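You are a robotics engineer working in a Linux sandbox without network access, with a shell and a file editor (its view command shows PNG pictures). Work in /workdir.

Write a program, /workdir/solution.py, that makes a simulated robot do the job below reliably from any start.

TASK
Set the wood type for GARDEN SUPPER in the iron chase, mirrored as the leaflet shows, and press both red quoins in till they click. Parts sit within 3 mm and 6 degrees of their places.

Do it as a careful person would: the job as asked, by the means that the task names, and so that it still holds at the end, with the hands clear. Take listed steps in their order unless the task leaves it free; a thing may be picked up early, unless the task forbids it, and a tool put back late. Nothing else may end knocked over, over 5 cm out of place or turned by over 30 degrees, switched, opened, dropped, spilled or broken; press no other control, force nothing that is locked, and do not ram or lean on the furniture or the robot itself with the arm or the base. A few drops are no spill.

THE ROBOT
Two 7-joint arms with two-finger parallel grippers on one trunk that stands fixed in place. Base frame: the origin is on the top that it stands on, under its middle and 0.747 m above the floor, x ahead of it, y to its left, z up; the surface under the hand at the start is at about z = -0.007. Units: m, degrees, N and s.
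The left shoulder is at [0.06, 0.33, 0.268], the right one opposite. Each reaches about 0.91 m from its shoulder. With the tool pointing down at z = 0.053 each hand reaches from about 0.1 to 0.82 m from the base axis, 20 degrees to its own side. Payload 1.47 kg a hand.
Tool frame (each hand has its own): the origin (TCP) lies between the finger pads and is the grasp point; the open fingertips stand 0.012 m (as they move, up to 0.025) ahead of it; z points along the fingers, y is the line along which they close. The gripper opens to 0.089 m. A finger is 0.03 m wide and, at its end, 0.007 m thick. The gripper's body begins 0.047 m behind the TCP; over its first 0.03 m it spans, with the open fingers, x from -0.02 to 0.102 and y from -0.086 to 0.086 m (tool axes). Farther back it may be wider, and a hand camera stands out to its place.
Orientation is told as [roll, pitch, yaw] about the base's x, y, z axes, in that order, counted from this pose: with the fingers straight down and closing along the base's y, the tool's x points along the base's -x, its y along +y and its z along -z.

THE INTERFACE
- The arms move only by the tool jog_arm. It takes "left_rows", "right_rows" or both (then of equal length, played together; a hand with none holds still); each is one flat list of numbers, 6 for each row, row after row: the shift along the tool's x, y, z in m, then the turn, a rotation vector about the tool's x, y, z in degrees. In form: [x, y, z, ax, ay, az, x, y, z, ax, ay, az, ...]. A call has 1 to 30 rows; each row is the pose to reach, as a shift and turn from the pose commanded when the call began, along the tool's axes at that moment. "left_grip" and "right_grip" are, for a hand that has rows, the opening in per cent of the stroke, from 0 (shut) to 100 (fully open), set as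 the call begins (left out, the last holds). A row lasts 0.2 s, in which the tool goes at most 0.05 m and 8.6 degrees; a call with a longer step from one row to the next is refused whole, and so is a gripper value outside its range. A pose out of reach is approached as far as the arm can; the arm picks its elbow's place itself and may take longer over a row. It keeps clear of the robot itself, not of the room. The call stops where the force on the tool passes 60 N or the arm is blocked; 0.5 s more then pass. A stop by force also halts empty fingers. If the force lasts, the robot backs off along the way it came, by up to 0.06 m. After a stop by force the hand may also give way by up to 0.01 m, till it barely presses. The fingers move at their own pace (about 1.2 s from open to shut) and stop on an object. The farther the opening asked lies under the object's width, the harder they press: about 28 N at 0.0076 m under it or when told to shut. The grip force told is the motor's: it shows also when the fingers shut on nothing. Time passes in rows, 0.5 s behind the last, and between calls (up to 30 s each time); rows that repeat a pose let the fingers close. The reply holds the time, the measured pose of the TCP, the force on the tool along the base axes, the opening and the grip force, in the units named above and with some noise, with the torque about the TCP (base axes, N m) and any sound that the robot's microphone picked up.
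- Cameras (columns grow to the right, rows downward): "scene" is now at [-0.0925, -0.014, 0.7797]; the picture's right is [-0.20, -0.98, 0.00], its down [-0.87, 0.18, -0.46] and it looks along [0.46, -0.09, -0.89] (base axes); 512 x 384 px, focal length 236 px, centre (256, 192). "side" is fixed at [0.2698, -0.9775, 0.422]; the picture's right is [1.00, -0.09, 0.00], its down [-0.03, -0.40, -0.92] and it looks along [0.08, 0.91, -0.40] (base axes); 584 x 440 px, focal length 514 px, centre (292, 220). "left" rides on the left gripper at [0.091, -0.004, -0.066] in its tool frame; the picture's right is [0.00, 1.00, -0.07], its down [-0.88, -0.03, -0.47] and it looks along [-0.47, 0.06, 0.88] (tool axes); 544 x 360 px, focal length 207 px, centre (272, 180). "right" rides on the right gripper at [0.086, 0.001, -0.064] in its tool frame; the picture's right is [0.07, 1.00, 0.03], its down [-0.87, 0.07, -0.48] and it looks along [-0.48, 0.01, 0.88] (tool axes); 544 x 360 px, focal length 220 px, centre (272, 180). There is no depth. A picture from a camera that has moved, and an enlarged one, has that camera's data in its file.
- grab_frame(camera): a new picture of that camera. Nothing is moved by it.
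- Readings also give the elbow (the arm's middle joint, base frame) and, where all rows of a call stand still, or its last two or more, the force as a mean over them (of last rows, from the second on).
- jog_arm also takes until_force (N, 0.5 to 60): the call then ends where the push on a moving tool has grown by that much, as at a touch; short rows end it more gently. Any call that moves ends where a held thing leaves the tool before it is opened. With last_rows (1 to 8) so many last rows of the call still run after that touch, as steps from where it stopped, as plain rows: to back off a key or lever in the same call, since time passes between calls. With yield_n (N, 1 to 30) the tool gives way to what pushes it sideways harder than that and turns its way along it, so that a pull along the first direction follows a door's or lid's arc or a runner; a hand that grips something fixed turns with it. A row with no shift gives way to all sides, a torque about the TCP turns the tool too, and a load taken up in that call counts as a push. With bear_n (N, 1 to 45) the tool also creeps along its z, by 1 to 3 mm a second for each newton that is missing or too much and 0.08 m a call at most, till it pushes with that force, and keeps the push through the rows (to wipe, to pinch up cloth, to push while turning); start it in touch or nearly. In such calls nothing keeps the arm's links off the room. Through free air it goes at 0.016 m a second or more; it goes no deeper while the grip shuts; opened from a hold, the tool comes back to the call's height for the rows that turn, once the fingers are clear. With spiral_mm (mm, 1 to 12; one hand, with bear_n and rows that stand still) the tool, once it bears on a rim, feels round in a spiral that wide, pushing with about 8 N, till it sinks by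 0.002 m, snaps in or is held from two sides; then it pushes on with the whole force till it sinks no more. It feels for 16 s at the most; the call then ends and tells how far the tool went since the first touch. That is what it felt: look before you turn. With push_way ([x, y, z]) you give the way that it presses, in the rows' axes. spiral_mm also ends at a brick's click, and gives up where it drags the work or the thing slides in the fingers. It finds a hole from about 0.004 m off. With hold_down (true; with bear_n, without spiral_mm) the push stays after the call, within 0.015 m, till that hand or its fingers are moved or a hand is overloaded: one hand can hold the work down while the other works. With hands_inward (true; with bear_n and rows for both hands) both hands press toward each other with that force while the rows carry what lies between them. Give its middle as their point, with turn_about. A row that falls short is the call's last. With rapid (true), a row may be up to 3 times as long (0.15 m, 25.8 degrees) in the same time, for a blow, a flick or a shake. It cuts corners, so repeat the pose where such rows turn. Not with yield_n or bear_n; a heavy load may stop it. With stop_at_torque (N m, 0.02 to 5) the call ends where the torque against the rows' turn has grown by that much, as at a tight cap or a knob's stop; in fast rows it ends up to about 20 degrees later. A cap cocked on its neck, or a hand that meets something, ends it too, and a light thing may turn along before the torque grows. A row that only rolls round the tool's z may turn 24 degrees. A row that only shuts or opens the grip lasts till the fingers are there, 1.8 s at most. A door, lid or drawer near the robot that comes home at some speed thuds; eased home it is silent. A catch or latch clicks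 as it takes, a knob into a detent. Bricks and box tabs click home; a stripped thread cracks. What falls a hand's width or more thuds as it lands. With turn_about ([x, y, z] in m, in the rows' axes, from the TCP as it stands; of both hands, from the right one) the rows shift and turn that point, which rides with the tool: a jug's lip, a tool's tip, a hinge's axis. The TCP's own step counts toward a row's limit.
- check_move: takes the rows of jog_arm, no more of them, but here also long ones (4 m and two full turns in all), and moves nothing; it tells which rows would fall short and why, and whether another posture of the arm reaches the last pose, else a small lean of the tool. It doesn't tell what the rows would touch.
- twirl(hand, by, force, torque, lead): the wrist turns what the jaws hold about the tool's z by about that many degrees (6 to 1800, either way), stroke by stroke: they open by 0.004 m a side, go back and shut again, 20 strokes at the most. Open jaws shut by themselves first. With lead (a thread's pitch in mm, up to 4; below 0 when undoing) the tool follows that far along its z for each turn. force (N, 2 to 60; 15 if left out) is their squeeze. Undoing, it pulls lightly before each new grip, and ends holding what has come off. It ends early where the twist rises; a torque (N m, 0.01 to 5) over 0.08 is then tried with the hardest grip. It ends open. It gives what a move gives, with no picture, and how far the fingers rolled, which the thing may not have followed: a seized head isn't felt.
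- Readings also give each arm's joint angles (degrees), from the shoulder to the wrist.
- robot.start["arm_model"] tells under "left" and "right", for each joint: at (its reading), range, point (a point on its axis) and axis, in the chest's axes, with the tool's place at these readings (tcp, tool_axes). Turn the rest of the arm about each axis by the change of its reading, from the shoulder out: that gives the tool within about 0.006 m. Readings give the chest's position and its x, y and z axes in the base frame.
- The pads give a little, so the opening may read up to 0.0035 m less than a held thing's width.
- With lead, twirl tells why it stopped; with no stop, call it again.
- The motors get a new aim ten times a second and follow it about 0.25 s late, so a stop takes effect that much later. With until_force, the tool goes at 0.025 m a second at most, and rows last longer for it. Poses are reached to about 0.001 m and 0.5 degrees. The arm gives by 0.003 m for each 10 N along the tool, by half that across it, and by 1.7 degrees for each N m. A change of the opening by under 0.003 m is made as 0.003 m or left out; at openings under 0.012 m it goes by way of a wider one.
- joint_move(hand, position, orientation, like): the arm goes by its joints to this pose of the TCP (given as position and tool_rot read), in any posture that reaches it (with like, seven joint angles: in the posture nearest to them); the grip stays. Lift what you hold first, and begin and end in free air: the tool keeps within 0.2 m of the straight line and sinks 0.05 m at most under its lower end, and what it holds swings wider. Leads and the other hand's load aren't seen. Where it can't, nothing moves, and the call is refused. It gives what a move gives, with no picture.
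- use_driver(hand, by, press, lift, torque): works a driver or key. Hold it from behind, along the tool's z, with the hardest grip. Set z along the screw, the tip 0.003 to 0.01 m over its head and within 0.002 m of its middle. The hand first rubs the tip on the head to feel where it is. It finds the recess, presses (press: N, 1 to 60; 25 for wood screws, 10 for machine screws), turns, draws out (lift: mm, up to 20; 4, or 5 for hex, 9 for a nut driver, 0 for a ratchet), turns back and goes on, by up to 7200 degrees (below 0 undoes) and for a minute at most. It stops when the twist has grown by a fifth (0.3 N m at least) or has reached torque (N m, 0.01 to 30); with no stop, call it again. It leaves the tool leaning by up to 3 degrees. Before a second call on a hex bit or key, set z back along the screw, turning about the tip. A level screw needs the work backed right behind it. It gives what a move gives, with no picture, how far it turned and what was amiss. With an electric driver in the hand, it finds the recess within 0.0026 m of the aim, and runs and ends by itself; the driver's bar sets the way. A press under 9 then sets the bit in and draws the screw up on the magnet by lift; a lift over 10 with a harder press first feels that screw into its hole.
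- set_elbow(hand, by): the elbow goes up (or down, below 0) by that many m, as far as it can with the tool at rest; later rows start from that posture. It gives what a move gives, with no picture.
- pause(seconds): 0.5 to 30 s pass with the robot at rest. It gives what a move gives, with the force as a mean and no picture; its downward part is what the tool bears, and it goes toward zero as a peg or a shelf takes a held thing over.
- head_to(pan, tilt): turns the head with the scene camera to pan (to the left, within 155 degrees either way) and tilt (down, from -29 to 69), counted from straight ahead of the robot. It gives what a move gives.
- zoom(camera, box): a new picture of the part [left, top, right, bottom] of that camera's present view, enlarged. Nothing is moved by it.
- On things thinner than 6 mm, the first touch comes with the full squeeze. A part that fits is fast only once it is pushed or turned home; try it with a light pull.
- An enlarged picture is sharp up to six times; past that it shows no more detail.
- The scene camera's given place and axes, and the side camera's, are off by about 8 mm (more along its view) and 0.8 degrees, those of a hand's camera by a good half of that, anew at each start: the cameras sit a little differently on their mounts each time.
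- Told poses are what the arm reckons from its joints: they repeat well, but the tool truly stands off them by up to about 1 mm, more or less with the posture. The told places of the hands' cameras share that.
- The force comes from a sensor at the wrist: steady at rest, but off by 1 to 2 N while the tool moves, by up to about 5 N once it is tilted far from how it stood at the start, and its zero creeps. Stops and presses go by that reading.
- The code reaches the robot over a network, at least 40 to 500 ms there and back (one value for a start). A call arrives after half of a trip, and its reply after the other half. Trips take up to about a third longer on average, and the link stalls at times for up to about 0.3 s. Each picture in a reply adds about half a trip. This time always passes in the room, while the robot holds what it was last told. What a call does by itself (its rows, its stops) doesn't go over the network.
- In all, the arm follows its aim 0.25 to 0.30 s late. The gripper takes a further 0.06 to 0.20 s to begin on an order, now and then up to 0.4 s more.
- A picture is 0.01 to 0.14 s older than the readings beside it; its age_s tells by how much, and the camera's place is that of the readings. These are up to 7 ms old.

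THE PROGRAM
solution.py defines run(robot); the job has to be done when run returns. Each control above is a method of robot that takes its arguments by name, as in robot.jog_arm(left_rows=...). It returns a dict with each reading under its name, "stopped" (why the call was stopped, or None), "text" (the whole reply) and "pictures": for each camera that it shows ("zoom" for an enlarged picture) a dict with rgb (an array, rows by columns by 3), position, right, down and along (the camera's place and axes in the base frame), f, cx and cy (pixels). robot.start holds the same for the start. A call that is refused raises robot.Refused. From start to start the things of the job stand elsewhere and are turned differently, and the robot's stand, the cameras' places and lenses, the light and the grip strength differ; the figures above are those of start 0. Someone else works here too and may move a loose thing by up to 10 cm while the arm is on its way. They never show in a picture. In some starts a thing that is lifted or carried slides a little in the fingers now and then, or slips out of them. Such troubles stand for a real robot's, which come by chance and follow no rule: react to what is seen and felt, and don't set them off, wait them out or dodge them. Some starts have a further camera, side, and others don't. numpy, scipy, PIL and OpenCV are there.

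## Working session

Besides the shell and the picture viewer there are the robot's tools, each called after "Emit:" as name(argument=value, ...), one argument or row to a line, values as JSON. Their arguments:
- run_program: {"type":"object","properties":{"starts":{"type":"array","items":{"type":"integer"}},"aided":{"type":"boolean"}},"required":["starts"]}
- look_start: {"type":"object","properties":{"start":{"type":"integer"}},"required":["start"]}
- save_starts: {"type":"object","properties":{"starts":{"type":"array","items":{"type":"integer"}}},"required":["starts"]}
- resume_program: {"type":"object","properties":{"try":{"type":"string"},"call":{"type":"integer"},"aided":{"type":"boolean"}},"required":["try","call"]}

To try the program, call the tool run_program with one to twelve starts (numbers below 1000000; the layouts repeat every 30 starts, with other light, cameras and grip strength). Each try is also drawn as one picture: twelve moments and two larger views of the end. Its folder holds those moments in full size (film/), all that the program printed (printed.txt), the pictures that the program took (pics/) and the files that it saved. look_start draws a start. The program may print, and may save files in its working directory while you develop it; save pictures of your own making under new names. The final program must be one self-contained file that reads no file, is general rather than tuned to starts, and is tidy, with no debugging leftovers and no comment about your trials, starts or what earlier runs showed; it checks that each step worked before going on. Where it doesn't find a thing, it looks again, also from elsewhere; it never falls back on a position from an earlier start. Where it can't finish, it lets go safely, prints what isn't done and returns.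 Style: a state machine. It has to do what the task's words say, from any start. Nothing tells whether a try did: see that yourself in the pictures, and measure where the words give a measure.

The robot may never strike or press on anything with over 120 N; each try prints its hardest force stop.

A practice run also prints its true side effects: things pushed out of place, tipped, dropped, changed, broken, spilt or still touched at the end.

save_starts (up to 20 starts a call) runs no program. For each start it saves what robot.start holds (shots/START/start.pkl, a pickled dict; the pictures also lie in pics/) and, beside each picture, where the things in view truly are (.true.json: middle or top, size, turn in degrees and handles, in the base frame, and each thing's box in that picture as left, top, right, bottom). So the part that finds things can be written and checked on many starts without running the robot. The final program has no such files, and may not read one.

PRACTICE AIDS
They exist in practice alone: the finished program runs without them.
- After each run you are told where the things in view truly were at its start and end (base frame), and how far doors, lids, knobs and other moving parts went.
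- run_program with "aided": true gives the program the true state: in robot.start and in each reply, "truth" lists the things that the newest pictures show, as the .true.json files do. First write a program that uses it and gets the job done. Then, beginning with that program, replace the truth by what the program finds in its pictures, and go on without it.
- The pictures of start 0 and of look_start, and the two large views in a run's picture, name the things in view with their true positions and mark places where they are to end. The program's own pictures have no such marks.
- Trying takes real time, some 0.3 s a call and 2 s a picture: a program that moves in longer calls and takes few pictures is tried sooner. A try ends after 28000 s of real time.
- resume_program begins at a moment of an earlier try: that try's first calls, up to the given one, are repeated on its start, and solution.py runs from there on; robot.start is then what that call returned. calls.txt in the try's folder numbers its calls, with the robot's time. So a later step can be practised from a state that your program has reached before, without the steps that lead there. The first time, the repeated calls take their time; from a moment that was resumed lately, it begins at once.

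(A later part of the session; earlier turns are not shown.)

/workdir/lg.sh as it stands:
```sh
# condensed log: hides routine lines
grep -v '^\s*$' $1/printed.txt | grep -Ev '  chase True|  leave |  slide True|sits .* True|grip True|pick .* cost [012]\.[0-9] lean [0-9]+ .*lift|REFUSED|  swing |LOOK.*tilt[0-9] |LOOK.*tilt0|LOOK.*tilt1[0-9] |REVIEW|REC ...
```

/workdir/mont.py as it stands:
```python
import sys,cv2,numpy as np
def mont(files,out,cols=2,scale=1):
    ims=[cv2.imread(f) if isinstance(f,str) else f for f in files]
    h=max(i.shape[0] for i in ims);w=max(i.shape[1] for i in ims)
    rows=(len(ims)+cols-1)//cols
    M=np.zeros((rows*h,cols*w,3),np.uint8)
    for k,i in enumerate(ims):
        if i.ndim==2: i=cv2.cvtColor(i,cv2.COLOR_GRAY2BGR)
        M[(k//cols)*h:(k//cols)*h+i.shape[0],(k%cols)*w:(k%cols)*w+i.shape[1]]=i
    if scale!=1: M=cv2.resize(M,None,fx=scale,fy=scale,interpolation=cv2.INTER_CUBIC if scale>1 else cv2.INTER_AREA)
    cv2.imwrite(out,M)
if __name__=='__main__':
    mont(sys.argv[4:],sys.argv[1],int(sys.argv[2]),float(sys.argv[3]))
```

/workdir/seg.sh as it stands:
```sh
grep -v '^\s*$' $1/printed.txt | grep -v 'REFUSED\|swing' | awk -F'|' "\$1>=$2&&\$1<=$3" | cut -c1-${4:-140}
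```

Emit:
run_program(
  starts=[33,37,40,41,48,49,14,21,22,23,24,26],
  aided=true,
)

```text
start 33: the program ran to its end; ended at 1489 s after 793 calls; force stops 0; side effects: none; picture: runs/025_start33/film.png
truly, at the start (base frame, m): iron chase middle [0.297, 0.003, 0.007], turned -87.0 degrees; letter g block middle [0.362, 0.391, 0.015], turned -176.0 degrees; letter a block middle [0.233, 0.279, 0.015], turned 119.0 degrees; letter r block middle [0.428, 0.292, 0.015], turned 53.0 degrees; letter d block middle [0.365, 0.319, 0.015], turned 175.0 degrees; letter e block middle [0.179, -0.075, 0.009], turned -99.0 degrees; letter n block middle [0.168, 0.055, 0.009], turned -164.0 degrees; spacing strip middle [0.355, -0.234, 0.01], turned -126.0 degrees; leaf block middle [0.484, -0.197, 0.015], turned 103.0 degrees; daisy block middle [0.469, 0.023, 0.009], turned 97.0 degrees; leaf block middle [0.326, 0.122, 0.009], turned 165.0 degrees; spacing strip middle [0.237, -0.152, 0.01], turned -43.0 degrees; letter s block middle [0.362, 0.255, 0.015], turned -132.0 degrees; letter u block middle [0.115, 0.053, 0.009], turned -161.0 degrees; letter p block middle [0.216, -0.219, 0.015], turned 91.0 degrees; letter p block middle [0.433, 0.106, 0.009], turned 76.0 degrees
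truly, at the end (base frame, m): iron chase middle [0.302, 0.006, 0.007], turned -87.0 degrees; letter g block middle [0.358, -0.046, 0.017], turned -87.0 degrees; letter a block middle [0.356, -0.022, 0.017], turned -87.0 degrees; letter r block middle [0.355, 0.0, 0.017], turned -87.0 degrees; letter d block middle [0.354, 0.022, 0.017], turned -87.0 degrees; letter e block middle [0.278, 0.04, 0.017], turned -87.0 degrees; letter n block middle [0.351, 0.064, 0.017], turned -87.0 degrees; spacing strip middle [0.333, 0.008, 0.012], turned 93.0 degrees; leaf block middle [0.32, -0.034, 0.017], turned 93.0 degrees; daisy block middle [0.317, 0.007, 0.017], turned -87.0 degrees; leaf block middle [0.315, 0.047, 0.017], turned -87.0 degrees; spacing strip middle [0.259, 0.004, 0.012], turned 93.0 degrees; letter s block middle [0.283, -0.052, 0.017], turned -87.0 degrees; letter u block middle [0.282, -0.028, 0.017], turned -87.0 degrees; letter p block middle [0.281, -0.004, 0.017], turned -87.0 degrees; letter p block middle [0.279, 0.019, 0.017], turned -87.0 degrees

start 37: the program ran to its end; ended at 2058 s after 1301 calls; force stops 0; side effects: none; picture: runs/025_start37/film.png
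truly, at the start (base frame, m): iron chase middle [0.342, -0.039, 0.001], turned -77.0 degrees; letter g block middle [0.414, -0.258, 0.01], turned -105.0 degrees; letter a block middle [0.441, 0.225, 0.01], turned -103.0 degrees; letter r block middle [0.459, 0.016, 0.003], turned -19.0 degrees; letter d block middle [0.055, 0.173, 0.003], turned 54.0 degrees; letter e block middle [0.392, 0.245, 0.01], turned 95.0 degrees; letter n block middle [0.117, 0.04, 0.003], turned -132.0 degrees; spacing strip middle [0.364, -0.317, 0.004], turned 172.0 degrees; leaf block middle [0.119, -0.023, 0.003], turned -89.0 degrees; daisy block middle [0.461, -0.303, 0.01], turned 129.0 degrees; leaf block middle [0.494, -0.062, 0.003], turned -47.0 degrees; spacing strip middle [0.338, -0.494, 0.001], turned -136.0 degrees; letter s block middle [0.39, 0.16, 0.01], turned 117.0 degrees; letter u block middle [0.402, -0.193, 0.003], turned 92.0 degrees; letter p block middle [0.154, -0.121, 0.003], turned 169.0 degrees; letter p block middle [0.32, 0.118, 0.01], turned -116.0 degrees
truly, at the end (base frame, m): iron chase middle [0.342, -0.039, 0.001], turned -77.0 degrees; letter g block middle [0.41, -0.083, 0.013], turned -77.0 degrees; letter a block middle [0.405, -0.059, 0.013], turned -77.0 degrees; letter r block middle [0.307, 0.014, 0.013], turned -77.0 degrees; letter d block middle [0.394, -0.012, 0.013], turned -77.0 degrees; letter e block middle [0.389, 0.009, 0.013], turned -77.0 degrees; letter n block middle [0.384, 0.031, 0.013], turned -77.0 degrees; spacing strip middle [0.282, -0.052, 0.007], turned -79.0 degrees; leaf block middle [0.369, -0.077, 0.013], turned 103.0 degrees; daisy block middle [0.359, -0.035, 0.013], turned -77.0 degrees; leaf block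 middle [0.349, 0.007, 0.013], turned 103.0 degrees; spacing strip middle [0.376, -0.032, 0.007], turned 103.0 degrees; letter s block middle [0.334, -0.103, 0.013], turned -77.0 degrees; letter u block middle [0.328, -0.078, 0.013], turned -77.0 degrees; letter p block middle [0.317, -0.029, 0.013], turned -77.0 degrees; letter p block middle [0.323, -0.053, 0.013], turned -77.0 degrees

start 40: the program ran to its end; ended at 1813 s after 887 calls; force stops 0; side effects: none; picture: runs/025_start40/film.png
truly, at the start (base frame, m): iron chase middle [0.304, 0.088, 0.002], turned -95.0 degrees; letter g block middle [0.155, 0.023, 0.004], turned -103.0 degrees; letter a block middle [0.477, -0.011, 0.004], turned -98.0 degrees; letter r block middle [0.174, 0.199, 0.004], turned -81.0 degrees; letter d block middle [0.228, 0.265, 0.01], turned 38.0 degrees; letter e block middle [0.17, -0.044, 0.004], turned 152.0 degrees; letter n block middle [-0.008, 0.143, 0.004], turned -100.0 degrees; spacing strip middle [0.337, -0.156, 0.004], turned -50.0 degrees; leaf block middle [0.489, 0.126, 0.004], turned 97.0 degrees; daisy block middle [0.44, 0.056, 0.004], turned -123.0 degrees; leaf block middle [0.253, 0.452, 0.01], turned 33.0 degrees; spacing strip middle [0.454, -0.249, 0.004], turned -84.0 degrees; letter s block middle [0.339, 0.381, 0.01], turned 122.0 degrees; letter u block middle [0.193, 0.402, 0.01], turned 20.0 degrees; letter p block middle [0.276, -0.352, 0.004], turned -154.0 degrees; letter p block middle [0.352, 0.335, 0.01], turned 7.0 degrees
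truly, at the end (base frame, m): iron chase middle [0.305, 0.088, 0.002], turned -95.0 degrees; letter g block middle [0.357, 0.023, 0.014], turned -95.0 degrees; letter a block middle [0.36, 0.048, 0.014], turned -95.0 degrees; letter r block middle [0.288, 0.152, 0.014], turned -95.0 degrees; letter d block middle [0.364, 0.097, 0.014], turned -95.0 degrees; letter e block middle [0.367, 0.12, 0.014], turned -95.0 degrees; letter n block middle [0.369, 0.143, 0.014], turned -95.0 degrees; spacing strip middle [0.259, 0.092, 0.008], turned 85.0 degrees; leaf block middle [0.327, 0.131, 0.014], turned 85.0 degrees; daisy block middle [0.323, 0.087, 0.014], turned 85.0 degrees; leaf block middle [0.318, 0.043, 0.014], turned -95.0 degrees; spacing strip middle [0.34, 0.084, 0.008], turned 85.0 degrees; letter s block middle [0.276, 0.029, 0.014], turned -95.0 degrees; letter u block middle [0.279, 0.055, 0.014], turned -95.0 degrees; letter p block middle [0.284, 0.106, 0.014], turned -95.0 degrees; letter p block middle [0.281, 0.081, 0.014], turned -95.0 degrees

start 41: the program ran to its end; ended at 1346 s after 693 calls; force stops 0; side effects: none; picture: runs/025_start41/film.png
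truly, at the start (base frame, m): iron chase middle [0.266, -0.018, 0.002], turned -97.0 degrees; letter g block middle [0.195, 0.368, 0.01], turned 115.0 degrees; letter a block middle [0.098, -0.121, 0.004], turned -144.0 degrees; letter r block middle [0.287, 0.345, 0.01], turned 99.0 degrees; letter d block middle [0.408, 0.074, 0.004], turned 68.0 degrees; letter e block middle [0.399, -0.285, 0.01], turned -102.0 degrees; letter n block middle [0.278, 0.171, 0.01], turned -64.0 degrees; spacing strip middle [0.34, -0.273, 0.004], turned -92.0 degrees; leaf block middle [0.451, 0.231, 0.004], turned -84.0 degrees; daisy block middle [0.296, 0.277, 0.01], turned -27.0 degrees; leaf block middle [0.339, 0.158, 0.01], turned 132.0 degrees; spacing strip middle [0.432, -0.054, -0.002], turned 37.0 degrees; letter s block middle [0.371, 0.204, 0.01], turned 169.0 degrees; letter u block middle [0.152, 0.109, 0.007], turned 176.0 degrees; letter p block middle [0.3, 0.222, 0.01], turned -36.0 degrees; letter p block middle [0.301, -0.222, 0.01], turned 90.0 degrees
truly, at the end (base frame, m): iron chase middle [0.266, -0.018, 0.002], turned -97.0 degrees; letter g block middle [0.318, -0.086, 0.014], turned -97.0 degrees; letter a block middle [0.321, -0.06, 0.014], turned -97.0 degrees; letter r block middle [0.324, -0.034, 0.014], turned -97.0 degrees; letter d block middle [0.328, -0.009, 0.014], turned -97.0 degrees; letter e block middle [0.248, 0.026, 0.014], turned -97.0 degrees; letter n block middle [0.333, 0.038, 0.014], turned -97.0 degrees; spacing strip middle [0.266, -0.018, 0.008], turned 83.0 degrees; leaf block middle [0.278, -0.065, 0.014], turned 83.0 degrees; daisy block middle [0.284, -0.019, 0.014], turned -97.0 degrees; leaf block middle [0.29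, 0.026, 0.014], turned 83.0 degrees; spacing strip middle [0.302, -0.022, 0.008], turned -97.0 degrees; letter s block middle [0.235, -0.078, 0.014], turned -97.0 degrees; letter u block middle [0.238, -0.051, 0.014], turned -97.0 degrees; letter p block middle [0.241, -0.024, 0.014], turned -97.0 degrees; letter p block middle [0.245, 0.002, 0.014], turned -97.0 degrees

start 48: the program ran to its end; ended at 1742 s after 887 calls; force stops 0; side effects: none; picture: runs/025_start48/film.png
truly, at the start (base frame, m): iron chase middle [0.32, -0.078, 0.006], turned -100.0 degrees; letter g block middle [0.188, 0.076, 0.015], turned 50.0 degrees; letter a block middle [0.259, 0.277, 0.015], turned 4.0 degrees; letter r block middle [0.289, -0.307, 0.015], turned -70.0 degrees; letter d block middle [0.224, -0.477, 0.015], turned -104.0 degrees; letter e block middle [0.469, -0.181, 0.008], turned -36.0 degrees; letter n block middle [0.134, 0.226, 0.008], turned -154.0 degrees; spacing strip middle [0.361, -0.328, 0.009], turned 72.0 degrees; leaf block middle [0.435, 0.249, 0.015], turned -160.0 degrees; daisy block middle [0.382, 0.119, 0.015], turned 12.0 degrees; leaf block middle [0.427, -0.361, 0.015], turned 171.0 degrees; spacing strip middle [0.171, -0.375, 0.003], turned 90.0 degrees; letter s block middle [0.358, 0.189, 0.015], turned 21.0 degrees; letter u block middle [0.206, 0.262, 0.015], turned -142.0 degrees; letter p block middle [0.252, 0.108, 0.015], turned -110.0 degrees; letter p block middle [0.479, -0.064, 0.008], turned 148.0 degrees
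truly, at the end (base frame, m): iron chase middle [0.321, -0.078, 0.006], turned -100.0 degrees; letter g block middle [0.368, -0.146, 0.018], turned -100.0 degrees; letter a block middle [0.373, -0.121, 0.018], turned -100.0 degrees; letter r block middle [0.309, -0.013, 0.018], turned -100.0 degrees; letter d block middle [0.381, -0.073, 0.018], turned -100.0 degrees; letter e block middle [0.385, -0.051, 0.018], turned -100.0 degrees; letter n block middle [0.389, -0.028, 0.018], turned -100.0 degrees; spacing strip middle [0.356, -0.084, 0.012], turned -100.0 degrees; leaf block middle [0.331, -0.124, 0.018], turned 80.0 degrees; daisy block middle [0.339, -0.08, 0.018], turned 80.0 degrees; leaf block middle [0.346, -0.037, 0.018], turned -100.0 degrees; spacing strip middle [0.276, -0.069, 0.012], turned -100.0 degrees; letter s block middle [0.288, -0.135, 0.018], turned -100.0 degrees; letter u block middle [0.293, -0.109, 0.018], turned -100.0 degrees; letter p block middle [0.301, -0.058, 0.018], turned -100.0 degrees; letter p block middle [0.297, -0.083, 0.018], turned -100.0 degrees

start 49: the program ran to its end; ended at 2518 s after 1301 calls; force stops 0; side effects: none; picture: runs/025_start49/film.png
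truly, at the start (base frame, m): iron chase middle [0.302, 0.013, 0.008], turned -88.0 degrees; letter g block middle [0.493, 0.088, 0.01], turned -86.0 degrees; letter a block middle [0.099, -0.051, 0.01], turned -19.0 degrees; letter r block middle [0.327, 0.391, 0.016], turned 151.0 degrees; letter d block middle [0.358, 0.212, 0.016], turned -43.0 degrees; letter e block middle [0.384, 0.251, 0.016], turned -94.0 degrees; letter n block middle [0.288, 0.203, 0.016], turned -61.0 degrees; spacing strip middle [0.311, -0.232, 0.01], turned -120.0 degrees; leaf block middle [0.424, 0.103, 0.01], turned -63.0 degrees; daisy block middle [0.229, -0.252, 0.016], turned 151.0 degrees; leaf block middle [0.054, 0.15, 0.01], turned 87.0 degrees; spacing strip middle [0.127, -0.222, 0.008], turned 172.0 degrees; letter s block middle [0.489, 0.361, 0.016], turned -94.0 degrees; letter u block middle [0.145, 0.061, 0.01], turned -100.0 degrees; letter p block middle [0.427, -0.36, 0.016], turned -34.0 degrees; letter p block middle [0.272, 0.387, 0.016], turned 152.0 degrees
truly, at the end (base frame, m): iron chase middle [0.301, 0.043, 0.008], turned -88.0 degrees; letter g block middle [0.42, 0.208, 0.016], turned -90.0 degrees; letter a block middle [0.36, 0.001, 0.019], turned -87.0 degrees; letter r block middle [0.161, -0.006, 0.01], turned -90.0 degrees; letter d block middle [0.357, 0.051, 0.019], turned -87.0 degrees; letter e block middle [0.356, 0.073, 0.019], turned -87.0 degrees; letter n block middle [0.355, 0.097, 0.019], turned -87.0 degrees; spacing strip middle [0.311, -0.232, 0.01], turned -120.0 degrees; leaf block middle [0.424, 0.103, 0.01], turned -63.0 degrees; daisy block middle [0.229, -0.252, 0.016], turned 151.0 degrees; leaf block middle [0.054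, 0.15, 0.01], turned 87.0 degrees; spacing strip middle [0.127, -0.222, 0.008], turned 172.0 degrees; letter s block middle [0.489, 0.361, 0.016], turned -94.0 degrees; letter u block middle [0.145, 0.061, 0.01], turned -100.0 degrees; letter p block middle [0.427, -0.36, 0.016], turned -34.0 degrees; letter p block middle [0.272, 0.386, 0.016], turned 152.0 degrees

start 14: the program ran to its end; ended at 2520 s after 1301 calls; force stops 0; side effects: none; picture: runs/025_start14/film.png
truly, at the start (base frame, m): iron chase middle [0.326, -0.019, 0.006], turned -81.0 degrees; letter g block middle [0.136, 0.067, 0.008], turned -34.0 degrees; letter a block middle [0.438, 0.319, 0.014], turned 27.0 degrees; letter r block middle [0.353, 0.333, 0.014], turned 53.0 degrees; letter d block middle [0.403, 0.361, 0.014], turned -32.0 degrees; letter e block middle [0.344, 0.286, 0.014], turned -8.0 degrees; letter n block middle [0.482, 0.334, 0.014], turned -99.0 degrees; spacing strip middle [0.378, -0.222, 0.009], turned 97.0 degrees; leaf block middle [0.182, 0.232, 0.014], turned -72.0 degrees; daisy block middle [0.3, -0.364, 0.014], turned -152.0 degrees; leaf block middle [0.465, 0.117, 0.008], turned 101.0 degrees; spacing strip middle [0.187, -0.06, 0.003], turned -85.0 degrees; letter s block middle [0.502, -0.268, 0.014], turned -161.0 degrees; letter u block middle [0.415, -0.18, 0.014], turned -8.0 degrees; letter p block middle [0.237, 0.326, 0.014], turned 59.0 degrees; letter p block middle [0.087, 0.005, 0.008], turned -37.0 degrees
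truly, at the end (base frame, m): iron chase middle [0.323, -0.019, 0.006], turned -82.0 degrees; letter g block middle [0.364, -0.069, 0.016], turned -82.0 degrees; letter a block middle [0.349, -0.047, 0.016], turned -81.0 degrees; letter r block middle [0.18, -0.039, 0.008], turned -90.0 degrees; letter d block middle [0.342, -0.004, 0.016], turned -82.0 degrees; letter e block middle [0.46, -0.218, 0.014], turned -90.0 degrees; letter n block middle [0.335, 0.037, 0.016], turned -81.0 degrees; spacing strip middle [0.375, -0.221, 0.009], turned 98.0 degrees; leaf block middle [0.32, 0.141, 0.008], turned 90.0 degrees; daisy block middle [0.401, 0.162, 0.008], turned 90.0 degrees; leaf block middle [0.161, -0.139, 0.008], turned 90.0 degrees; spacing strip middle [0.324, -0.02, 0.011], turned 100.0 degrees; letter s block middle [0.16, 0.041, 0.008], turned -60.0 degrees; letter u block middle [0.188, 0.081, 0.008], turned -120.0 degrees; letter p block middle [0.46, -0.239, 0.014], turned -90.0 degrees; letter p block middle [0.2, 0.102, 0.008], turned -120.0 degrees

start 21: the program ran to its end; ended at 1461 s after 901 calls; force stops 0; side effects: none; picture: runs/025_start21/film.png
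truly, at the start (base frame, m): iron chase middle [0.317, -0.04, 0.008], turned -89.0 degrees; letter g block middle [0.309, -0.351, 0.016], turned -166.0 degrees; letter a block middle [0.201, 0.202, 0.016], turned 28.0 degrees; letter r block middle [0.103, 0.022, 0.01], turned -3.0 degrees; letter d block middle [0.246, 0.124, 0.016], turned -22.0 degrees; letter e block middle [0.359, -0.168, 0.01], turned 3.0 degrees; letter n block middle [0.335, -0.279, 0.016], turned 70.0 degrees; spacing strip middle [0.388, -0.303, 0.01], turned -79.0 degrees; leaf block middle [0.459, 0.013, 0.01], turned 77.0 degrees; daisy block middle [0.347, 0.213, 0.016], turned -157.0 degrees; leaf block middle [0.249, 0.214, 0.016], turned 103.0 degrees; spacing strip middle [0.512, -0.199, 0.01], turned 92.0 degrees; letter s block middle [0.186, 0.272, 0.016], turned -14.0 degrees; letter u block middle [0.503, 0.148, 0.01], turned 110.0 degrees; letter p block middle [0.356, 0.286, 0.016], turned -151.0 degrees; letter p block middle [0.381, 0.084, 0.01], turned -21.0 degrees
truly, at the end (base frame, m): iron chase middle [0.317, -0.039, 0.008], turned -89.0 degrees; letter g block middle [0.309, -0.351, 0.016], turned -166.0 degrees; letter a block middle [0.201, 0.202, 0.016], turned 28.0 degrees; letter r block middle [0.103, 0.022, 0.01], turned -3.0 degrees; letter d block middle [0.161, -0.036, 0.01], turned -90.0 degrees; letter e block middle [0.371, -0.002, 0.019], turned -89.0 degrees; letter n block middle [0.371, 0.02, 0.019], turned -89.0 degrees; spacing strip middle [0.388, -0.303, 0.01], turned -79.0 degrees; leaf block middle [0.459, 0.013, 0.01], turned 77.0 degrees; daisy block middle [0.347, 0.213, 0.016], turned -157.0 degrees; leaf block middle [0.249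, 0.214, 0.016], turned 103.0 degrees; spacing strip middle [0.512, -0.199, 0.01], turned 92.0 degrees; letter s block middle [0.186, 0.272, 0.016], turned -14.0 degrees; letter u block middle [0.503, 0.148, 0.01], turned 110.0 degrees; letter p block middle [0.356, 0.286, 0.016], turned -151.0 degrees; letter p block middle [0.381, 0.084, 0.01], turned -21.0 degrees

start 22: the program ran to its end; ended at 1286 s after 664 calls; force stops 0; side effects: none; picture: runs/025_start22/film.png
truly, at the start (base frame, m): iron chase middle [0.32, -0.024, 0.001], turned -100.0 degrees; letter g block middle [0.499, 0.292, 0.01], turned 149.0 degrees; letter a block middle [0.177, -0.292, 0.007], turned -160.0 degrees; letter r block middle [0.233, 0.136, 0.004], turned -143.0 degrees; letter d block middle [0.489, 0.369, 0.01], turned 38.0 degrees; letter e block middle [0.177, -0.104, 0.004], turned 71.0 degrees; letter n block middle [0.366, 0.4, 0.01], turned -99.0 degrees; spacing strip middle [0.379, -0.253, 0.004], turned -174.0 degrees; leaf block middle [0.457, -0.112, 0.004], turned -98.0 degrees; daisy block middle [0.504, -0.183, 0.01], turned 56.0 degrees; leaf block middle [0.475, 0.077, 0.004], turned 63.0 degrees; spacing strip middle [0.387, -0.433, -0.002], turned 175.0 degrees; letter s block middle [0.424, 0.332, 0.01], turned 33.0 degrees; letter u block middle [0.325, 0.155, 0.004], turned 97.0 degrees; letter p block middle [0.518, -0.054, 0.004], turned -75.0 degrees; letter p block middle [0.565, 0.302, 0.01], turned -130.0 degrees
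truly, at the end (base frame, m): iron chase middle [0.32, -0.024, 0.001], turned -100.0 degrees; letter g block middle [0.369, -0.094, 0.013], turned -100.0 degrees; letter a block middle [0.373, -0.069, 0.013], turned -100.0 degrees; letter r block middle [0.378, -0.043, 0.013], turned -100.0 degrees; letter d block middle [0.382, -0.019, 0.013], turned -100.0 degrees; letter e block middle [0.305, 0.021, 0.013], turned -100.0 degrees; letter n block middle [0.391, 0.028, 0.013], turned -100.0 degrees; spacing strip middle [0.32, -0.024, 0.007], turned 80.0 degrees; leaf block middle [0.347, 0.019, 0.013], turned 80.0 degrees; daisy block middle [0.339, -0.026, 0.013], turned 80.0 degrees; leaf block middle [0.33, -0.071, 0.013], turned -100.0 degrees; spacing strip middle [0.356, -0.03, 0.007], turned -100.0 degrees; letter s block middle [0.286, -0.082, 0.013], turned -100.0 degrees; letter u block middle [0.291, -0.055, 0.013], turned -100.0 degrees; letter p block middle [0.296, -0.029, 0.013], turned -100.0 degrees; letter p block middle [0.3, -0.003, 0.013], turned -100.0 degrees

start 23: the program ran to its end; ended at 1341 s after 732 calls; force stops 0; side effects: none; picture: runs/025_start23/film.png
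truly, at the start (base frame, m): iron chase middle [0.327, -0.055, 0.001], turned -91.0 degrees; letter g block middle [0.436, 0.187, 0.009], turned 91.0 degrees; letter a block middle [0.416, 0.255, 0.009], turned -17.0 degrees; letter r block middle [0.404, 0.341, 0.009], turned -36.0 degrees; letter d block middle [0.475, 0.04, 0.003], turned 13.0 degrees; letter e block middle [0.141, -0.087, 0.003], turned 180.0 degrees; letter n block middle [0.264, -0.171, 0.003], turned -123.0 degrees; spacing strip middle [0.368, -0.331, 0.003], turned 89.0 degrees; leaf block middle [0.408, 0.066, 0.003], turned -101.0 degrees; daisy block middle [0.42, -0.174, 0.003], turned -9.0 degrees; leaf block middle [0.557, 0.29, 0.009], turned 79.0 degrees; spacing strip middle [0.476, -0.281, 0.003], turned 34.0 degrees; letter s block middle [0.539, 0.217, 0.009], turned 165.0 degrees; letter u block middle [0.527, -0.032, 0.003], turned 30.0 degrees; letter p block middle [0.478, -0.148, 0.003], turned -105.0 degrees; letter p block middle [0.282, 0.083, 0.003], turned 160.0 degrees
truly, at the end (base frame, m): iron chase middle [0.328, -0.055, 0.001], turned -91.0 degrees; letter g block middle [0.384, -0.114, 0.012], turned -91.0 degrees; letter a block middle [0.384, -0.089, 0.012], turned -91.0 degrees; letter r block middle [0.385, -0.064, 0.012], turned -91.0 degrees; letter d block middle [0.385, -0.041, 0.012], turned -91.0 degrees; letter e block middle [0.306, -0.016, 0.012], turned -91.0 degrees; letter n block middle [0.386, 0.004, 0.012], turned -91.0 degrees; spacing strip middle [0.362, -0.055, 0.006], turned -91.0 degrees; leaf block middle [0.346, -0.011, 0.012], turned -91.0 degrees; daisy block middle [0.345, -0.054, 0.012], turned -91.0 degrees; leaf block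 middle [0.345, -0.098, 0.012], turned 89.0 degrees; spacing strip middle [0.283, -0.053, 0.006], turned -91.0 degrees; letter s block middle [0.305, -0.114, 0.012], turned -91.0 degrees; letter u block middle [0.305, -0.089, 0.012], turned -91.0 degrees; letter p block middle [0.306, -0.038, 0.012], turned -91.0 degrees; letter p block middle [0.305, -0.063, 0.012], turned -91.0 degrees

start 24: the program ran to its end; ended at 1644 s after 786 calls; force stops 0; side effects: none; picture: runs/025_start24/film.png
truly, at the start (base frame, m): iron chase middle [0.261, 0.006, 0.001], turned -90.0 degrees; letter g block middle [0.209, 0.402, 0.009], turned 90.0 degrees; letter a block middle [0.354, 0.263, 0.009], turned -73.0 degrees; letter r block middle [0.474, 0.222, 0.009], turned -44.0 degrees; letter d block middle [0.19, -0.33, 0.009], turned 68.0 degrees; letter e block middle [0.337, -0.359, 0.009], turned -78.0 degrees; letter n block middle [0.246, 0.14, 0.004], turned -22.0 degrees; spacing strip middle [0.32, -0.242, 0.003], turned 82.0 degrees; leaf block middle [0.329, 0.162, 0.009], turned 101.0 degrees; daisy block middle [0.419, -0.015, 0.004], turned 74.0 degrees; leaf block middle [0.449, 0.07, 0.004], turned 71.0 degrees; spacing strip middle [0.409, -0.301, 0.003], turned -79.0 degrees; letter s block middle [0.368, 0.346, 0.009], turned 118.0 degrees; letter u block middle [0.102, -0.022, 0.004], turned -162.0 degrees; letter p block middle [0.496, 0.295, 0.009], turned 174.0 degrees; letter p block middle [0.034, 0.172, 0.004], turned -121.0 degrees
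truly, at the end (base frame, m): iron chase middle [0.261, 0.006, 0.001], turned -90.0 degrees; letter g block middle [0.319, -0.052, 0.013], turned -90.0 degrees; letter a block middle [0.319, -0.027, 0.013], turned -90.0 degrees; letter r block middle [0.238, 0.067, 0.013], turned -90.0 degrees; letter d block middle [0.319, 0.022, 0.013], turned -90.0 degrees; letter e block middle [0.319, 0.044, 0.013], turned -90.0 degrees; letter n block middle [0.318, 0.067, 0.013], turned -90.0 degrees; spacing strip middle [0.296, 0.007, 0.007], turned -90.0 degrees; leaf block middle [0.279, -0.037, 0.013], turned -90.0 degrees; daisy block middle [0.279, 0.007, 0.013], turned 90.0 degrees; leaf block middle [0.278, 0.051, 0.013], turned 90.0 degrees; spacing strip middle [0.261, 0.006, 0.007], turned 90.0 degrees; letter s block middle [0.239, -0.055, 0.013], turned -90.0 degrees; letter u block middle [0.239, -0.029, 0.013], turned -90.0 degrees; letter p block middle [0.238, 0.022, 0.013], turned -90.0 degrees; letter p block middle [0.239, -0.003, 0.013], turned -90.0 degrees

start 26: the program ran to its end; ended at 1630 s after 862 calls; force stops 1, the hardest at 60 N; side effects: none; picture: runs/025_start26/film.png
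truly, at the start (base frame, m): iron chase middle [0.322, 0.029, 0.003], turned -87.0 degrees; letter g block middle [0.261, 0.395, 0.012], turned 168.0 degrees; letter a block middle [0.355, 0.381, 0.012], turned -86.0 degrees; letter r block middle [0.292, -0.179, 0.012], turned 179.0 degrees; letter d block middle [0.445, 0.395, 0.012], turned 18.0 degrees; letter e block middle [0.388, -0.346, 0.012], turned 22.0 degrees; letter n block middle [0.357, 0.266, 0.012], turned -91.0 degrees; spacing strip middle [0.358, -0.214, 0.006], turned 63.0 degrees; leaf block middle [0.247, 0.269, 0.012], turned -2.0 degrees; daisy block middle [0.186, -0.049, 0.005], turned -171.0 degrees; leaf block middle [0.467, 0.096, 0.005], turned -103.0 degrees; spacing strip middle [0.435, -0.216, 0.006], turned 85.0 degrees; letter s block middle [0.404, 0.213, 0.012], turned 119.0 degrees; letter u block middle [0.478, -0.015, 0.005], turned 137.0 degrees; letter p block middle [0.503, -0.065, 0.005], turned -79.0 degrees; letter p block middle [0.165, 0.112, 0.005], turned 83.0 degrees
truly, at the end (base frame, m): iron chase middle [0.322, 0.029, 0.003], turned -87.0 degrees; letter g block middle [0.384, -0.027, 0.015], turned -87.0 degrees; letter a block middle [0.382, -0.001, 0.015], turned -87.0 degrees; letter r block middle [0.297, 0.09, 0.015], turned -87.0 degrees; letter d block middle [0.38, 0.048, 0.015], turned -87.0 degrees; letter e block middle [0.378, 0.07, 0.015], turned -87.0 degrees; letter n block middle [0.377, 0.093, 0.015], turned -87.0 degrees; spacing strip middle [0.358, 0.032, 0.009], turned -87.0 degrees; leaf block middle [0.342, -0.013, 0.015], turned -87.0 degrees; daisy block middle [0.34, 0.031, 0.015], turned 93.0 degrees; leaf block middle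 [0.338, 0.075, 0.015], turned 93.0 degrees; spacing strip middle [0.277, 0.028, 0.009], turned -87.0 degrees; letter s block middle [0.303, -0.033, 0.015], turned -87.0 degrees; letter u block middle [0.302, -0.007, 0.015], turned -87.0 degrees; letter p block middle [0.299, 0.044, 0.015], turned -87.0 degrees; letter p block middle [0.3, 0.019, 0.015], turned -87.0 degrees
```

```bash
cd /workdir && for r in 33 37 40 41 48 49 14 21 22 23 24 26; do echo "$r: $(grep -h '^Done\|^Stopped\|^real' runs/025_start$r/printed.txt | cut -c1-70 | tr '\n' ' ')"; done; echo; sh lg.sh runs/025_start21 | head -30
```

```text
33: Done: the type is set and both quoins have clicked. real 1797 cpu 209 set 20 
37: Stopped: call limit real 2370 cpu 193 set 18 
40: Done: the type is set and both quoins have clicked. real 1963 cpu 190 set 20 
41: Done: the type is set and both quoins have clicked. real 1599 cpu 148 set 20 
48: Done: the type is set and both quoins have clicked. real 2081 cpu 292 set 20 
49: Stopped: call limit real 2983 cpu 648 set 5 
14: Stopped: call limit real 2942 cpu 555 set 11 
21: Stopped: too many attempts at D (row 1, place 3) real 1722 cpu 195 set 2 
22: Done: the type is set and both quoins have clicked. real 1505 cpu 131 set 20 
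23: Done: the type is set and both quoins have clicked. real 1644 cpu 199 set 20 
24: Done: the type is set and both quoins have clicked. real 1870 cpu 199 set 20 
26: Done: the type is set and both quoins have clicked. real 1981 cpu 260 set 20 

109|193   grip False score 0.67 45 [ 3.2 -0.1 -1.7] [0.3 0.7 0.3] tip 8.8 at -3 1 err[ 0.  -2.6  1.9] y-1 T0
132|231   grip False score 0.64 45 [ 3.9 -0.3 -2.6] [-0.4  1.9 -0. ] tip 8.3 at -2 2 err[ 0.  -3.8  2.4] y1 T0
155|269   grip False score 0.63 45 [ 2.4 -0.5 -3. ] [0.5 0.8 0.4] tip 8.5 at -4 1 err[-0.5 -2.2  2.2] y-1 T0
178|306   grip False score 0.65 45 [ 3.3 -0.4 -2.2] [-0.1  1.1  0. ] tip 9.2 at -3 1 err[ 0.  -2.5  1.9] y-0 T0
201|345   grip False score 0.65 45 [ 2.9 -0.2 -1.8] [-0.7  0.9 -0.5] tip 8.7 at -3 1 err[-0.5 -3.1  2.1] y0 T0
224|382   grip False score 0.65 45 [ 3.7 -0.5 -3. ] [-0.3  1.4 -0.2] tip 8.2 at -3 1 err[-0.4 -3.5  2.3] y1 T0
247|420   grip False score 0.65 45 [ 3.5 -0.3 -2.1] [-0.1  1.2 -0.3] tip 9.0 at -3 1 err[-0.3 -3.7  2.6] y-0 T0
270|457   grip False score 0.63 45 [ 2.5 -0.2 -2.2] [0.6 1.4 0.5] tip 8.6 at -4 1 err[-0.2 -2.7  2.4] y-1 T0
293|494   grip False score 0.64 45 [ 3.5 -0.4 -2.5] [-0.6  1.  -0.8] tip 8.4 at -3 1 err[ 0.2 -2.6  2.3] y1 T0
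316|533   grip False score 0.66 45 [ 3.2 -0.3 -1.8] [0.1 1.3 0.1] tip 8.9 at -3 1 err[-0.4 -2.4  2. ] y-0 T0
339|571   grip False score 0.66 45 [ 3.2 -0.4 -1.7] [-0.1  1.  -0.3] tip 8.9 at -3 1 err[ 0.1 -2.2  1.9] y1 T0
362|607   grip False score 0.67 45 [ 3.8 -0.3 -2.9] [-0.1  1.9 -0.2] tip 7.6 at -2 2 err[-0.3 -4.1  2.8] y1 T0
385|642   grip False score 0.67 45 [ 3.2 -0.4 -1.5] [0.  1.2 0.1] tip 8.9 at -3 1 err[-0.1 -3.1  1.9] y-0 T0
408|678   grip False score 0.64 45 [ 5.6 -0.2 -3.5] [0.2 2.2 0.6] tip 7.1 at -1 2 err[-0.4 -4.7  3.6] y-1 T0
431|715   grip False score 0.67 45 [ 4.8 -0.3 -2.6] [-0.1  2.3 -0.2] tip 7.7 at -1 2 err[-0.5 -4.5  2.7] y0 T0
454|752   grip False score 0.69 45 [ 4.6 -0.4 -2.7] [-0.4  1.6 -0.2] tip 7.9 at -2 2 err[-0.1 -3.7  2. ] y1 T0
477|789   grip False score 0.67 45 [ 4.1 -0.2 -1.8] [-0.   1.9 -0.2] tip 8.7 at -2 2 err[-0.6 -3.7  3. ] y1 T0
500|825   grip False score 0.65 45 [ 3.6 -0.  -2.6] [-0.7  1.  -0.7] tip 8.5 at -3 1 err[-0.6 -2.4  2.5] y0 T0
523|861   grip False score 0.63 45 [ 3.1  0.1 -2. ] [-0.3  0.6 -0. ] tip 8.7 at -3 1 err[-0.7 -2.5  2. ] y1 T0
546|896   grip False score 0.63 45 [ 2.4 -0.2 -2.6] [-0.3  1.3 -0.8] tip 8.3 at -4 1 err[-0.8 -2.8  1.6] y1 T0
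569|932   grip False score 0.64 45 [ 4.1 -0.1 -2.4] [ 0.   1.1 -0.2] tip 8.7 at -2 1 err[-0.5 -2.7  1.7] y1 T0
592|969   grip False score 0.68 45 [ 4.5 -0.2 -2.2] [-0.3  1.8  0.2] tip 8.8 at -2 2 err[-0.1 -4.1  3.2] y-1 T0
615|1004   grip False score 0.64 45 [ 2.5 -0.1 -1.5] [-0.8  0.6 -0.6] tip 9.1 at -4 1 err[ 0.  -2.3  1.4] y0 T0
638|1041   grip False score 0.63 45 [ 3.2  0.  -2.3] [-0.6  1.1 -0.4] tip 8.5 at -3 1 err[-0.  -3.2  2.4] y0 T0
661|1077   grip False score 0.63 45 [ 3.  -0.4 -2.5] [-0.1  1.3 -0.4] tip 8.5 at -3 1 err[-0.4 -2.8  2.4] y1 T0
684|1114   grip False score 0.67 45 [ 4.9  0.1 -2.9] [-0.3  2.2 -0.2] tip 8.2 at -1 2 err[-0.3 -4.1  3.2] y0 T0
707|1151   grip False score 0.67 45 [ 4.3 -0.2 -3.8] [-0.   1.7 -0.2] tip 7.5 at -2 2 err[-0.2 -3.2  2.9] y0 T0
730|1187   grip False score 0.69 45 [ 4.7  0.  -3.1] [-0.2  1.6 -0.6] tip 8.1 at -2 2 err[-0.6 -3.9  2.9] y0 T0
753|1223   grip False score 0.66 45 [ 3.4 -0.5 -1.1] [0.5 0.7 0.4] tip 9.7 at -3 1 err[-0.1 -2.5  1.8] y0 T0
776|1259   grip False score 0.67 45 [ 3.1 -0.4 -1.1] [-0.   1.   0.1] tip 9.7 at -3 1 err[-0.1 -3.   2.3] y-0 T0
```

```bash
cd /workdir && sh lg.sh runs/025_start49 | head -32; echo; sh lg.sh runs/025_start37 | head -30
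```

```text
87|155   pick left cost 2.3 lean 0 open 2.5 w 88.8/31.4 -> inspect
99|173   pick left cost 2.3 lean 0 open 2.5 w 88.8/31.4 -> inspect
114|197   pick right cost 3.0 lean 0 open 2.5 w 88.8/31.4 -> inspect
132|234   pick right cost 3.1 lean 0 open 2.5 w 88.8/31.4 -> inspect
144|262   pick left cost 1.0 lean 0 open 7.0 w 20.7/20.9 -> aside 1
216|394   sits R False 0.85 [-5.1 -1.6  0. ] [0.  0.  0.7]
221|398   chase False [301.5  17.    8. ] -87.72 share 0.47
237|434   lower False [ 3.5 -2.   1.2] [ 2.9 -1.1  8.5] [-0.3  0.  -0.1]
237|434   BACK_OUT
250|453   CHECK_ROW
255|458   sits R False -0.09 [-8.3 -1.6 -0.2] [-0.3 -0.6  0.8]
260|462   sits R False 0.20 [-7.7 -2.  -0.8] [ 0.1 -1.3  0.8]
260|462   TAKEBACK R 1.4
269|472 LOOK A 1.5 -> None
271|483   CHECK_ROW
276|492   sits N False 0.01 [-3.1 -2.1 -0.4] [ 0.1 -0.1 -0. ]
281|495   sits N False -0.05 [-1.8  1.3  0.5] [-1.1 -1.  -0.1]
281|495   TAKEBACK N 1.1
281|495   TAKEBACK E 1.2
281|495   TAKEBACK D 1.3
281|495   TAKEBACK R 1.4
305|528 LOOK A 1.5 -> None
307|540   CHECK_ROW
352|617   lower False [-5.  -2.   1.2] [-4.5 -1.4 10.2] [0.  0.  0.1]
354|619   lower False [-5.7 -2.   1.2] [-5.8 -2.2  9.8] [ 0.3 -0.1 -0.1]
356|622   lower False [-4.3 -2.   1.2] [-4.6 -2.  10.2] [ 0.1  0.1 -0.1]
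356|622   BACK_OUT
369|642   CHECK_ROW
374|647   sits N False 0.04 [ 4.  -2.1 -0.7] [-0.1 -1.2 -1.9]
379|651   sits N False 0.01 [ 4.1 -2.4 -0.8] [ 0.  -1.1 -2.9]
379|651   TAKEBACK N 1.1
379|651   TAKEBACK E 1.2

108|210   pick left cost 1.4 lean 30 open 7.0 w 23.7/23.7 -> aside 1
211|392   CHECK_ROW
321|587   CHECK_ROW
541|970   grip False score 0.94 1 [ 0.7  0.7 -2.3] [-0.8  1.8  0.1] tip 2.6 at 1 2 err[0.4 0.4 2.8] y-0 T0
605|1079   lower False [0.  0.6 4. ] [-0.5  1.5 11.9] [0.3 0.1 1.3]
608|1082   lower False [ 0.  -0.3  4. ] [-0.3  0.3 11.9] [0.  0.1 1. ]
611|1085   lower False [0.  1.5 4. ] [-0.2  2.5 12. ] [0.2 0.3 1. ]
614|1089   lower False [ 0.  -1.2  4. ] [-0.5 -0.7 11.9] [0.2 0.4 1.3]
617|1092   lower False [0.  2.4 4. ] [-0.7  2.7 12. ] [0.1 0.2 0.7]
618|1093   BACK_OUT
631|1112   CHECK_ROW
653|1147   lower False [0.  0.6 4. ] [-0.6  1.1 11.9] [-0.1  0.2  0.9]
656|1150   lower False [ 0.  -0.3  4. ] [-0.6  0.6 12. ] [0.  0.1 1.4]
659|1153   lower False [0.  1.5 4. ] [-0.4  1.7 12.1] [0.6 0.3 1.3]
662|1156   lower False [ 0.  -1.2  4. ] [-0.5 -0.6 12.1] [0.1 0.3 0.7]
665|1161   lower False [0.  2.4 4. ] [-1.3  2.4 12.2] [0.6 0.2 1.1]
666|1162   BACK_OUT
679|1179   CHECK_ROW
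701|1215   lower False [0.  0.6 4. ] [-0.6  0.8 12.2] [0.4 0.2 0.9]
704|1218   lower False [ 0.  -0.3  4. ] [-0.7  0.  11.9] [0.3 0.1 1.1]
707|1222   lower False [0.  1.5 4. ] [ 0.2  1.8 12. ] [0.3 0.  1.3]
710|1225   lower False [ 0.  -1.2  4. ] [-0.8 -1.5 11.9] [0.4 0.1 1.3]
713|1228   lower False [0.  2.4 4. ] [-0.7  2.1 12.2] [0.4 0.1 1.1]
714|1229   BACK_OUT
727|1247   CHECK_ROW
749|1282   lower False [0.  0.6 4. ] [-0.   1.  12.3] [0.3 0.2 1. ]
752|1285   lower False [ 0.  -0.3  4. ] [-0.3 -0.3 12. ] [0.4 0.1 1. ]
755|1288   lower False [0.  1.5 4. ] [ 0.2  1.8 12.3] [0.4 0.3 1.2]
758|1291   lower False [ 0.  -1.2  4. ] [ 0.2 -1.3 12.1] [0.2 0.3 1.3]
761|1294   lower False [0.  2.4 4. ] [-0.2  1.9 12.3] [0.4 0.2 1.1]
```

```bash
cd /workdir && sh seg.sh runs/025_start21 1 110 150 | grep -v survey | head -24; echo; sh seg.sh runs/025_start49 1 222 130 | grep -v 'survey\|pick\|LOOK' | head -40
```

```text
20|24 cal left 1.0042 [316.6 -38.6   7.6] -89.39
33|48 cal right 1.0042 [317.  -39.3   8.4] -89.35
56|104 LOOK N (row 1, place 1) -> N 0.94 [ 335 -279   14] yaw70 tilt0 err[-0.3  0.1 -0.5] y0 T0
61|113   pick right cost 0.9 lean 0 open 7.0 w 30.1/30.1 -> lift
65|120   grip True score 0.73 45 [ 2.3 -0.4 -2.5] [-0.   1.8 -0.1] tip 8.2 at 8 2 err[-0.5  2.1  2.6] y-0 T0
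66|120   chase True [317.  -39.2   8.5] -89.38 share 0.98
68|127   slide True [-2.9 -1.6  3. ] [ 0.4  0.1 -0.3]
69|128   leave [-2.9 -1.6  3. ] [ 0.   0.  -0.3]
73|133   sits N True 0.91 [ 0.8 -1.1  0. ] [0.  0.  0.4]
77|139 LOOK E (row 1, place 2) -> E 0.87 [ 359 -167    9] yaw3 tilt0 err[0.1 0.5 0.3] y-0 T0
82|149   pick right cost 0.9 lean 0 open 7.0 w 30.1/30.1 -> lift
87|155   grip True score 0.69 45 [ 1.  -0.1 -1.2] [ 0.8 -0.4  0.2] tip 9.8 at 9 1 err[-0.6  1.5  1. ] y-1 T0
88|155   chase True [316.9 -39.1   8.2] -89.34 share 1.00
90|162   slide True [-1.2 -2.2  1. ] [ 1.   0.1 -0.2]
91|163   leave [-1.1 -2.1  1.9] [ 0.3  0.1 -0.3]
95|169   sits E True 0.78 [-0.5 -1.9  0. ] [0.  0.  0.3]
100|176 LOOK D (row 1, place 3) -> D 0.94 [245 125  14] yaw-22 tilt0 err[-0.7  0.7 -0.4] y-0 T0
105|188   pick left cost 1.0 lean 0 open 7.0 w 30.1/30.1 -> lift
109|193   grip False score 0.67 45 [ 3.2 -0.1 -1.7] [0.3 0.7 0.3] tip 8.8 at -3 1 err[ 0.  -2.6  1.9] y-1 T0
109|193   PUT_ASIDE

20|27 cal left 1.044 [301.6  12.5   8.1] -87.74
33|52 cal right 1.0467 [301.6  12.8   6.7] -87.65
67|125   grip True score 0.72 45 [ 2.   0.1 -1.5] [ 0.2  1.2 -0.1] tip 10.0 at 7 1 err[-0.6  1.5  2.6] y1 T0
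68|125   chase True [301.3  16.9   7.9] -87.73 share 0.27
70|133   slide True [-5.5 -1.6  1.8] [ 0.1 -0.4 -0.4]
71|134   leave [-5.3 -1.6  1.9] [ 0.2 -0.3 -0.5]
75|139   sits N True 0.90 [-3.5 -1.7  0. ] [ 0.   0.  -0.1]
145|264   PUT_ASIDE
166|299   grip True score 0.67 45 [ 3.   0.4 -2.5] [-0.1  2.4  0.1] tip 8.9 at 11 2 err[-0.6  2.4  2.6] y-0 T0
167|299   chase True [301.6  16.7   8. ] -87.73 share 0.22
169|307   slide True [-5.4 -2.2  2.5] [ 0.3 -0.1 -0.1]
170|308   leave [-5.3 -2.2  2.5] [ 0.3  0.2 -0.1]
174|314   sits E True 0.81 [-2.5 -2.8  0. ] [ 0.   0.  -0.2]
187|341   grip True score 0.68 45 [-0.4 -0.1 -1.1] [ 0.1 -0.  -0.1] tip 11.1 at 5 0 err[-0.1 -0.4  0.5] y0 T0
188|341   chase True [301.3  16.9   8. ] -87.68 share 0.19
190|349   slide True [-5.3 -1.6  1.8] [ 0.2 -0.1 -0.3]
191|350   leave [-5.1 -1.7  1.7] [ 0.3 -0.  -0.2]
195|355   sits D True 0.86 [-4.8 -1.7  0. ] [0.  0.  0.1]
208|380   grip True score 0.69 45 [ 0.7 -0.2 -0. ] [ 0.2 -0.4  0.3] tip 11.0 at 7 0 err[-1.1  0.3  1.1] y0 T0
209|380   chase True [301.5  17.    8. ] -87.72 share 0.17
211|388   slide True [-5.4 -1.5  1. ] [ 0.1  0.1 -0.3]
212|389   leave [-5.2 -1.6  1. ] [ 0.   0.1 -0.3]
216|394   sits R False 0.85 [-5.1 -1.6  0. ] [0.  0.  0.7]
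221|398   chase False [301.5  17.    8. ] -87.72 share 0.47
221|398   sits R True 0.79 [-4.9 -1.7 -0.2] [-1.2  1.9  0. ]
```

```bash
cd /workdir && ls runs/025_start21 | grep '^v0\(0[5-9]\|10\)' | tr '\n' ' '; python3 mont.py /tmp/m.png 3 0.8 runs/025_start21/v0109.png runs/025_start21/v0132.png runs/025_start49/v0221.png
```

```text
v0050.png v0051.png v0052.png v0054.png v0056.png v0065.png v0066.png v0073.png v0075.png v0077.png v0087.png v0088.png v0095.png v0098.png v0100.png v0109.png 
```

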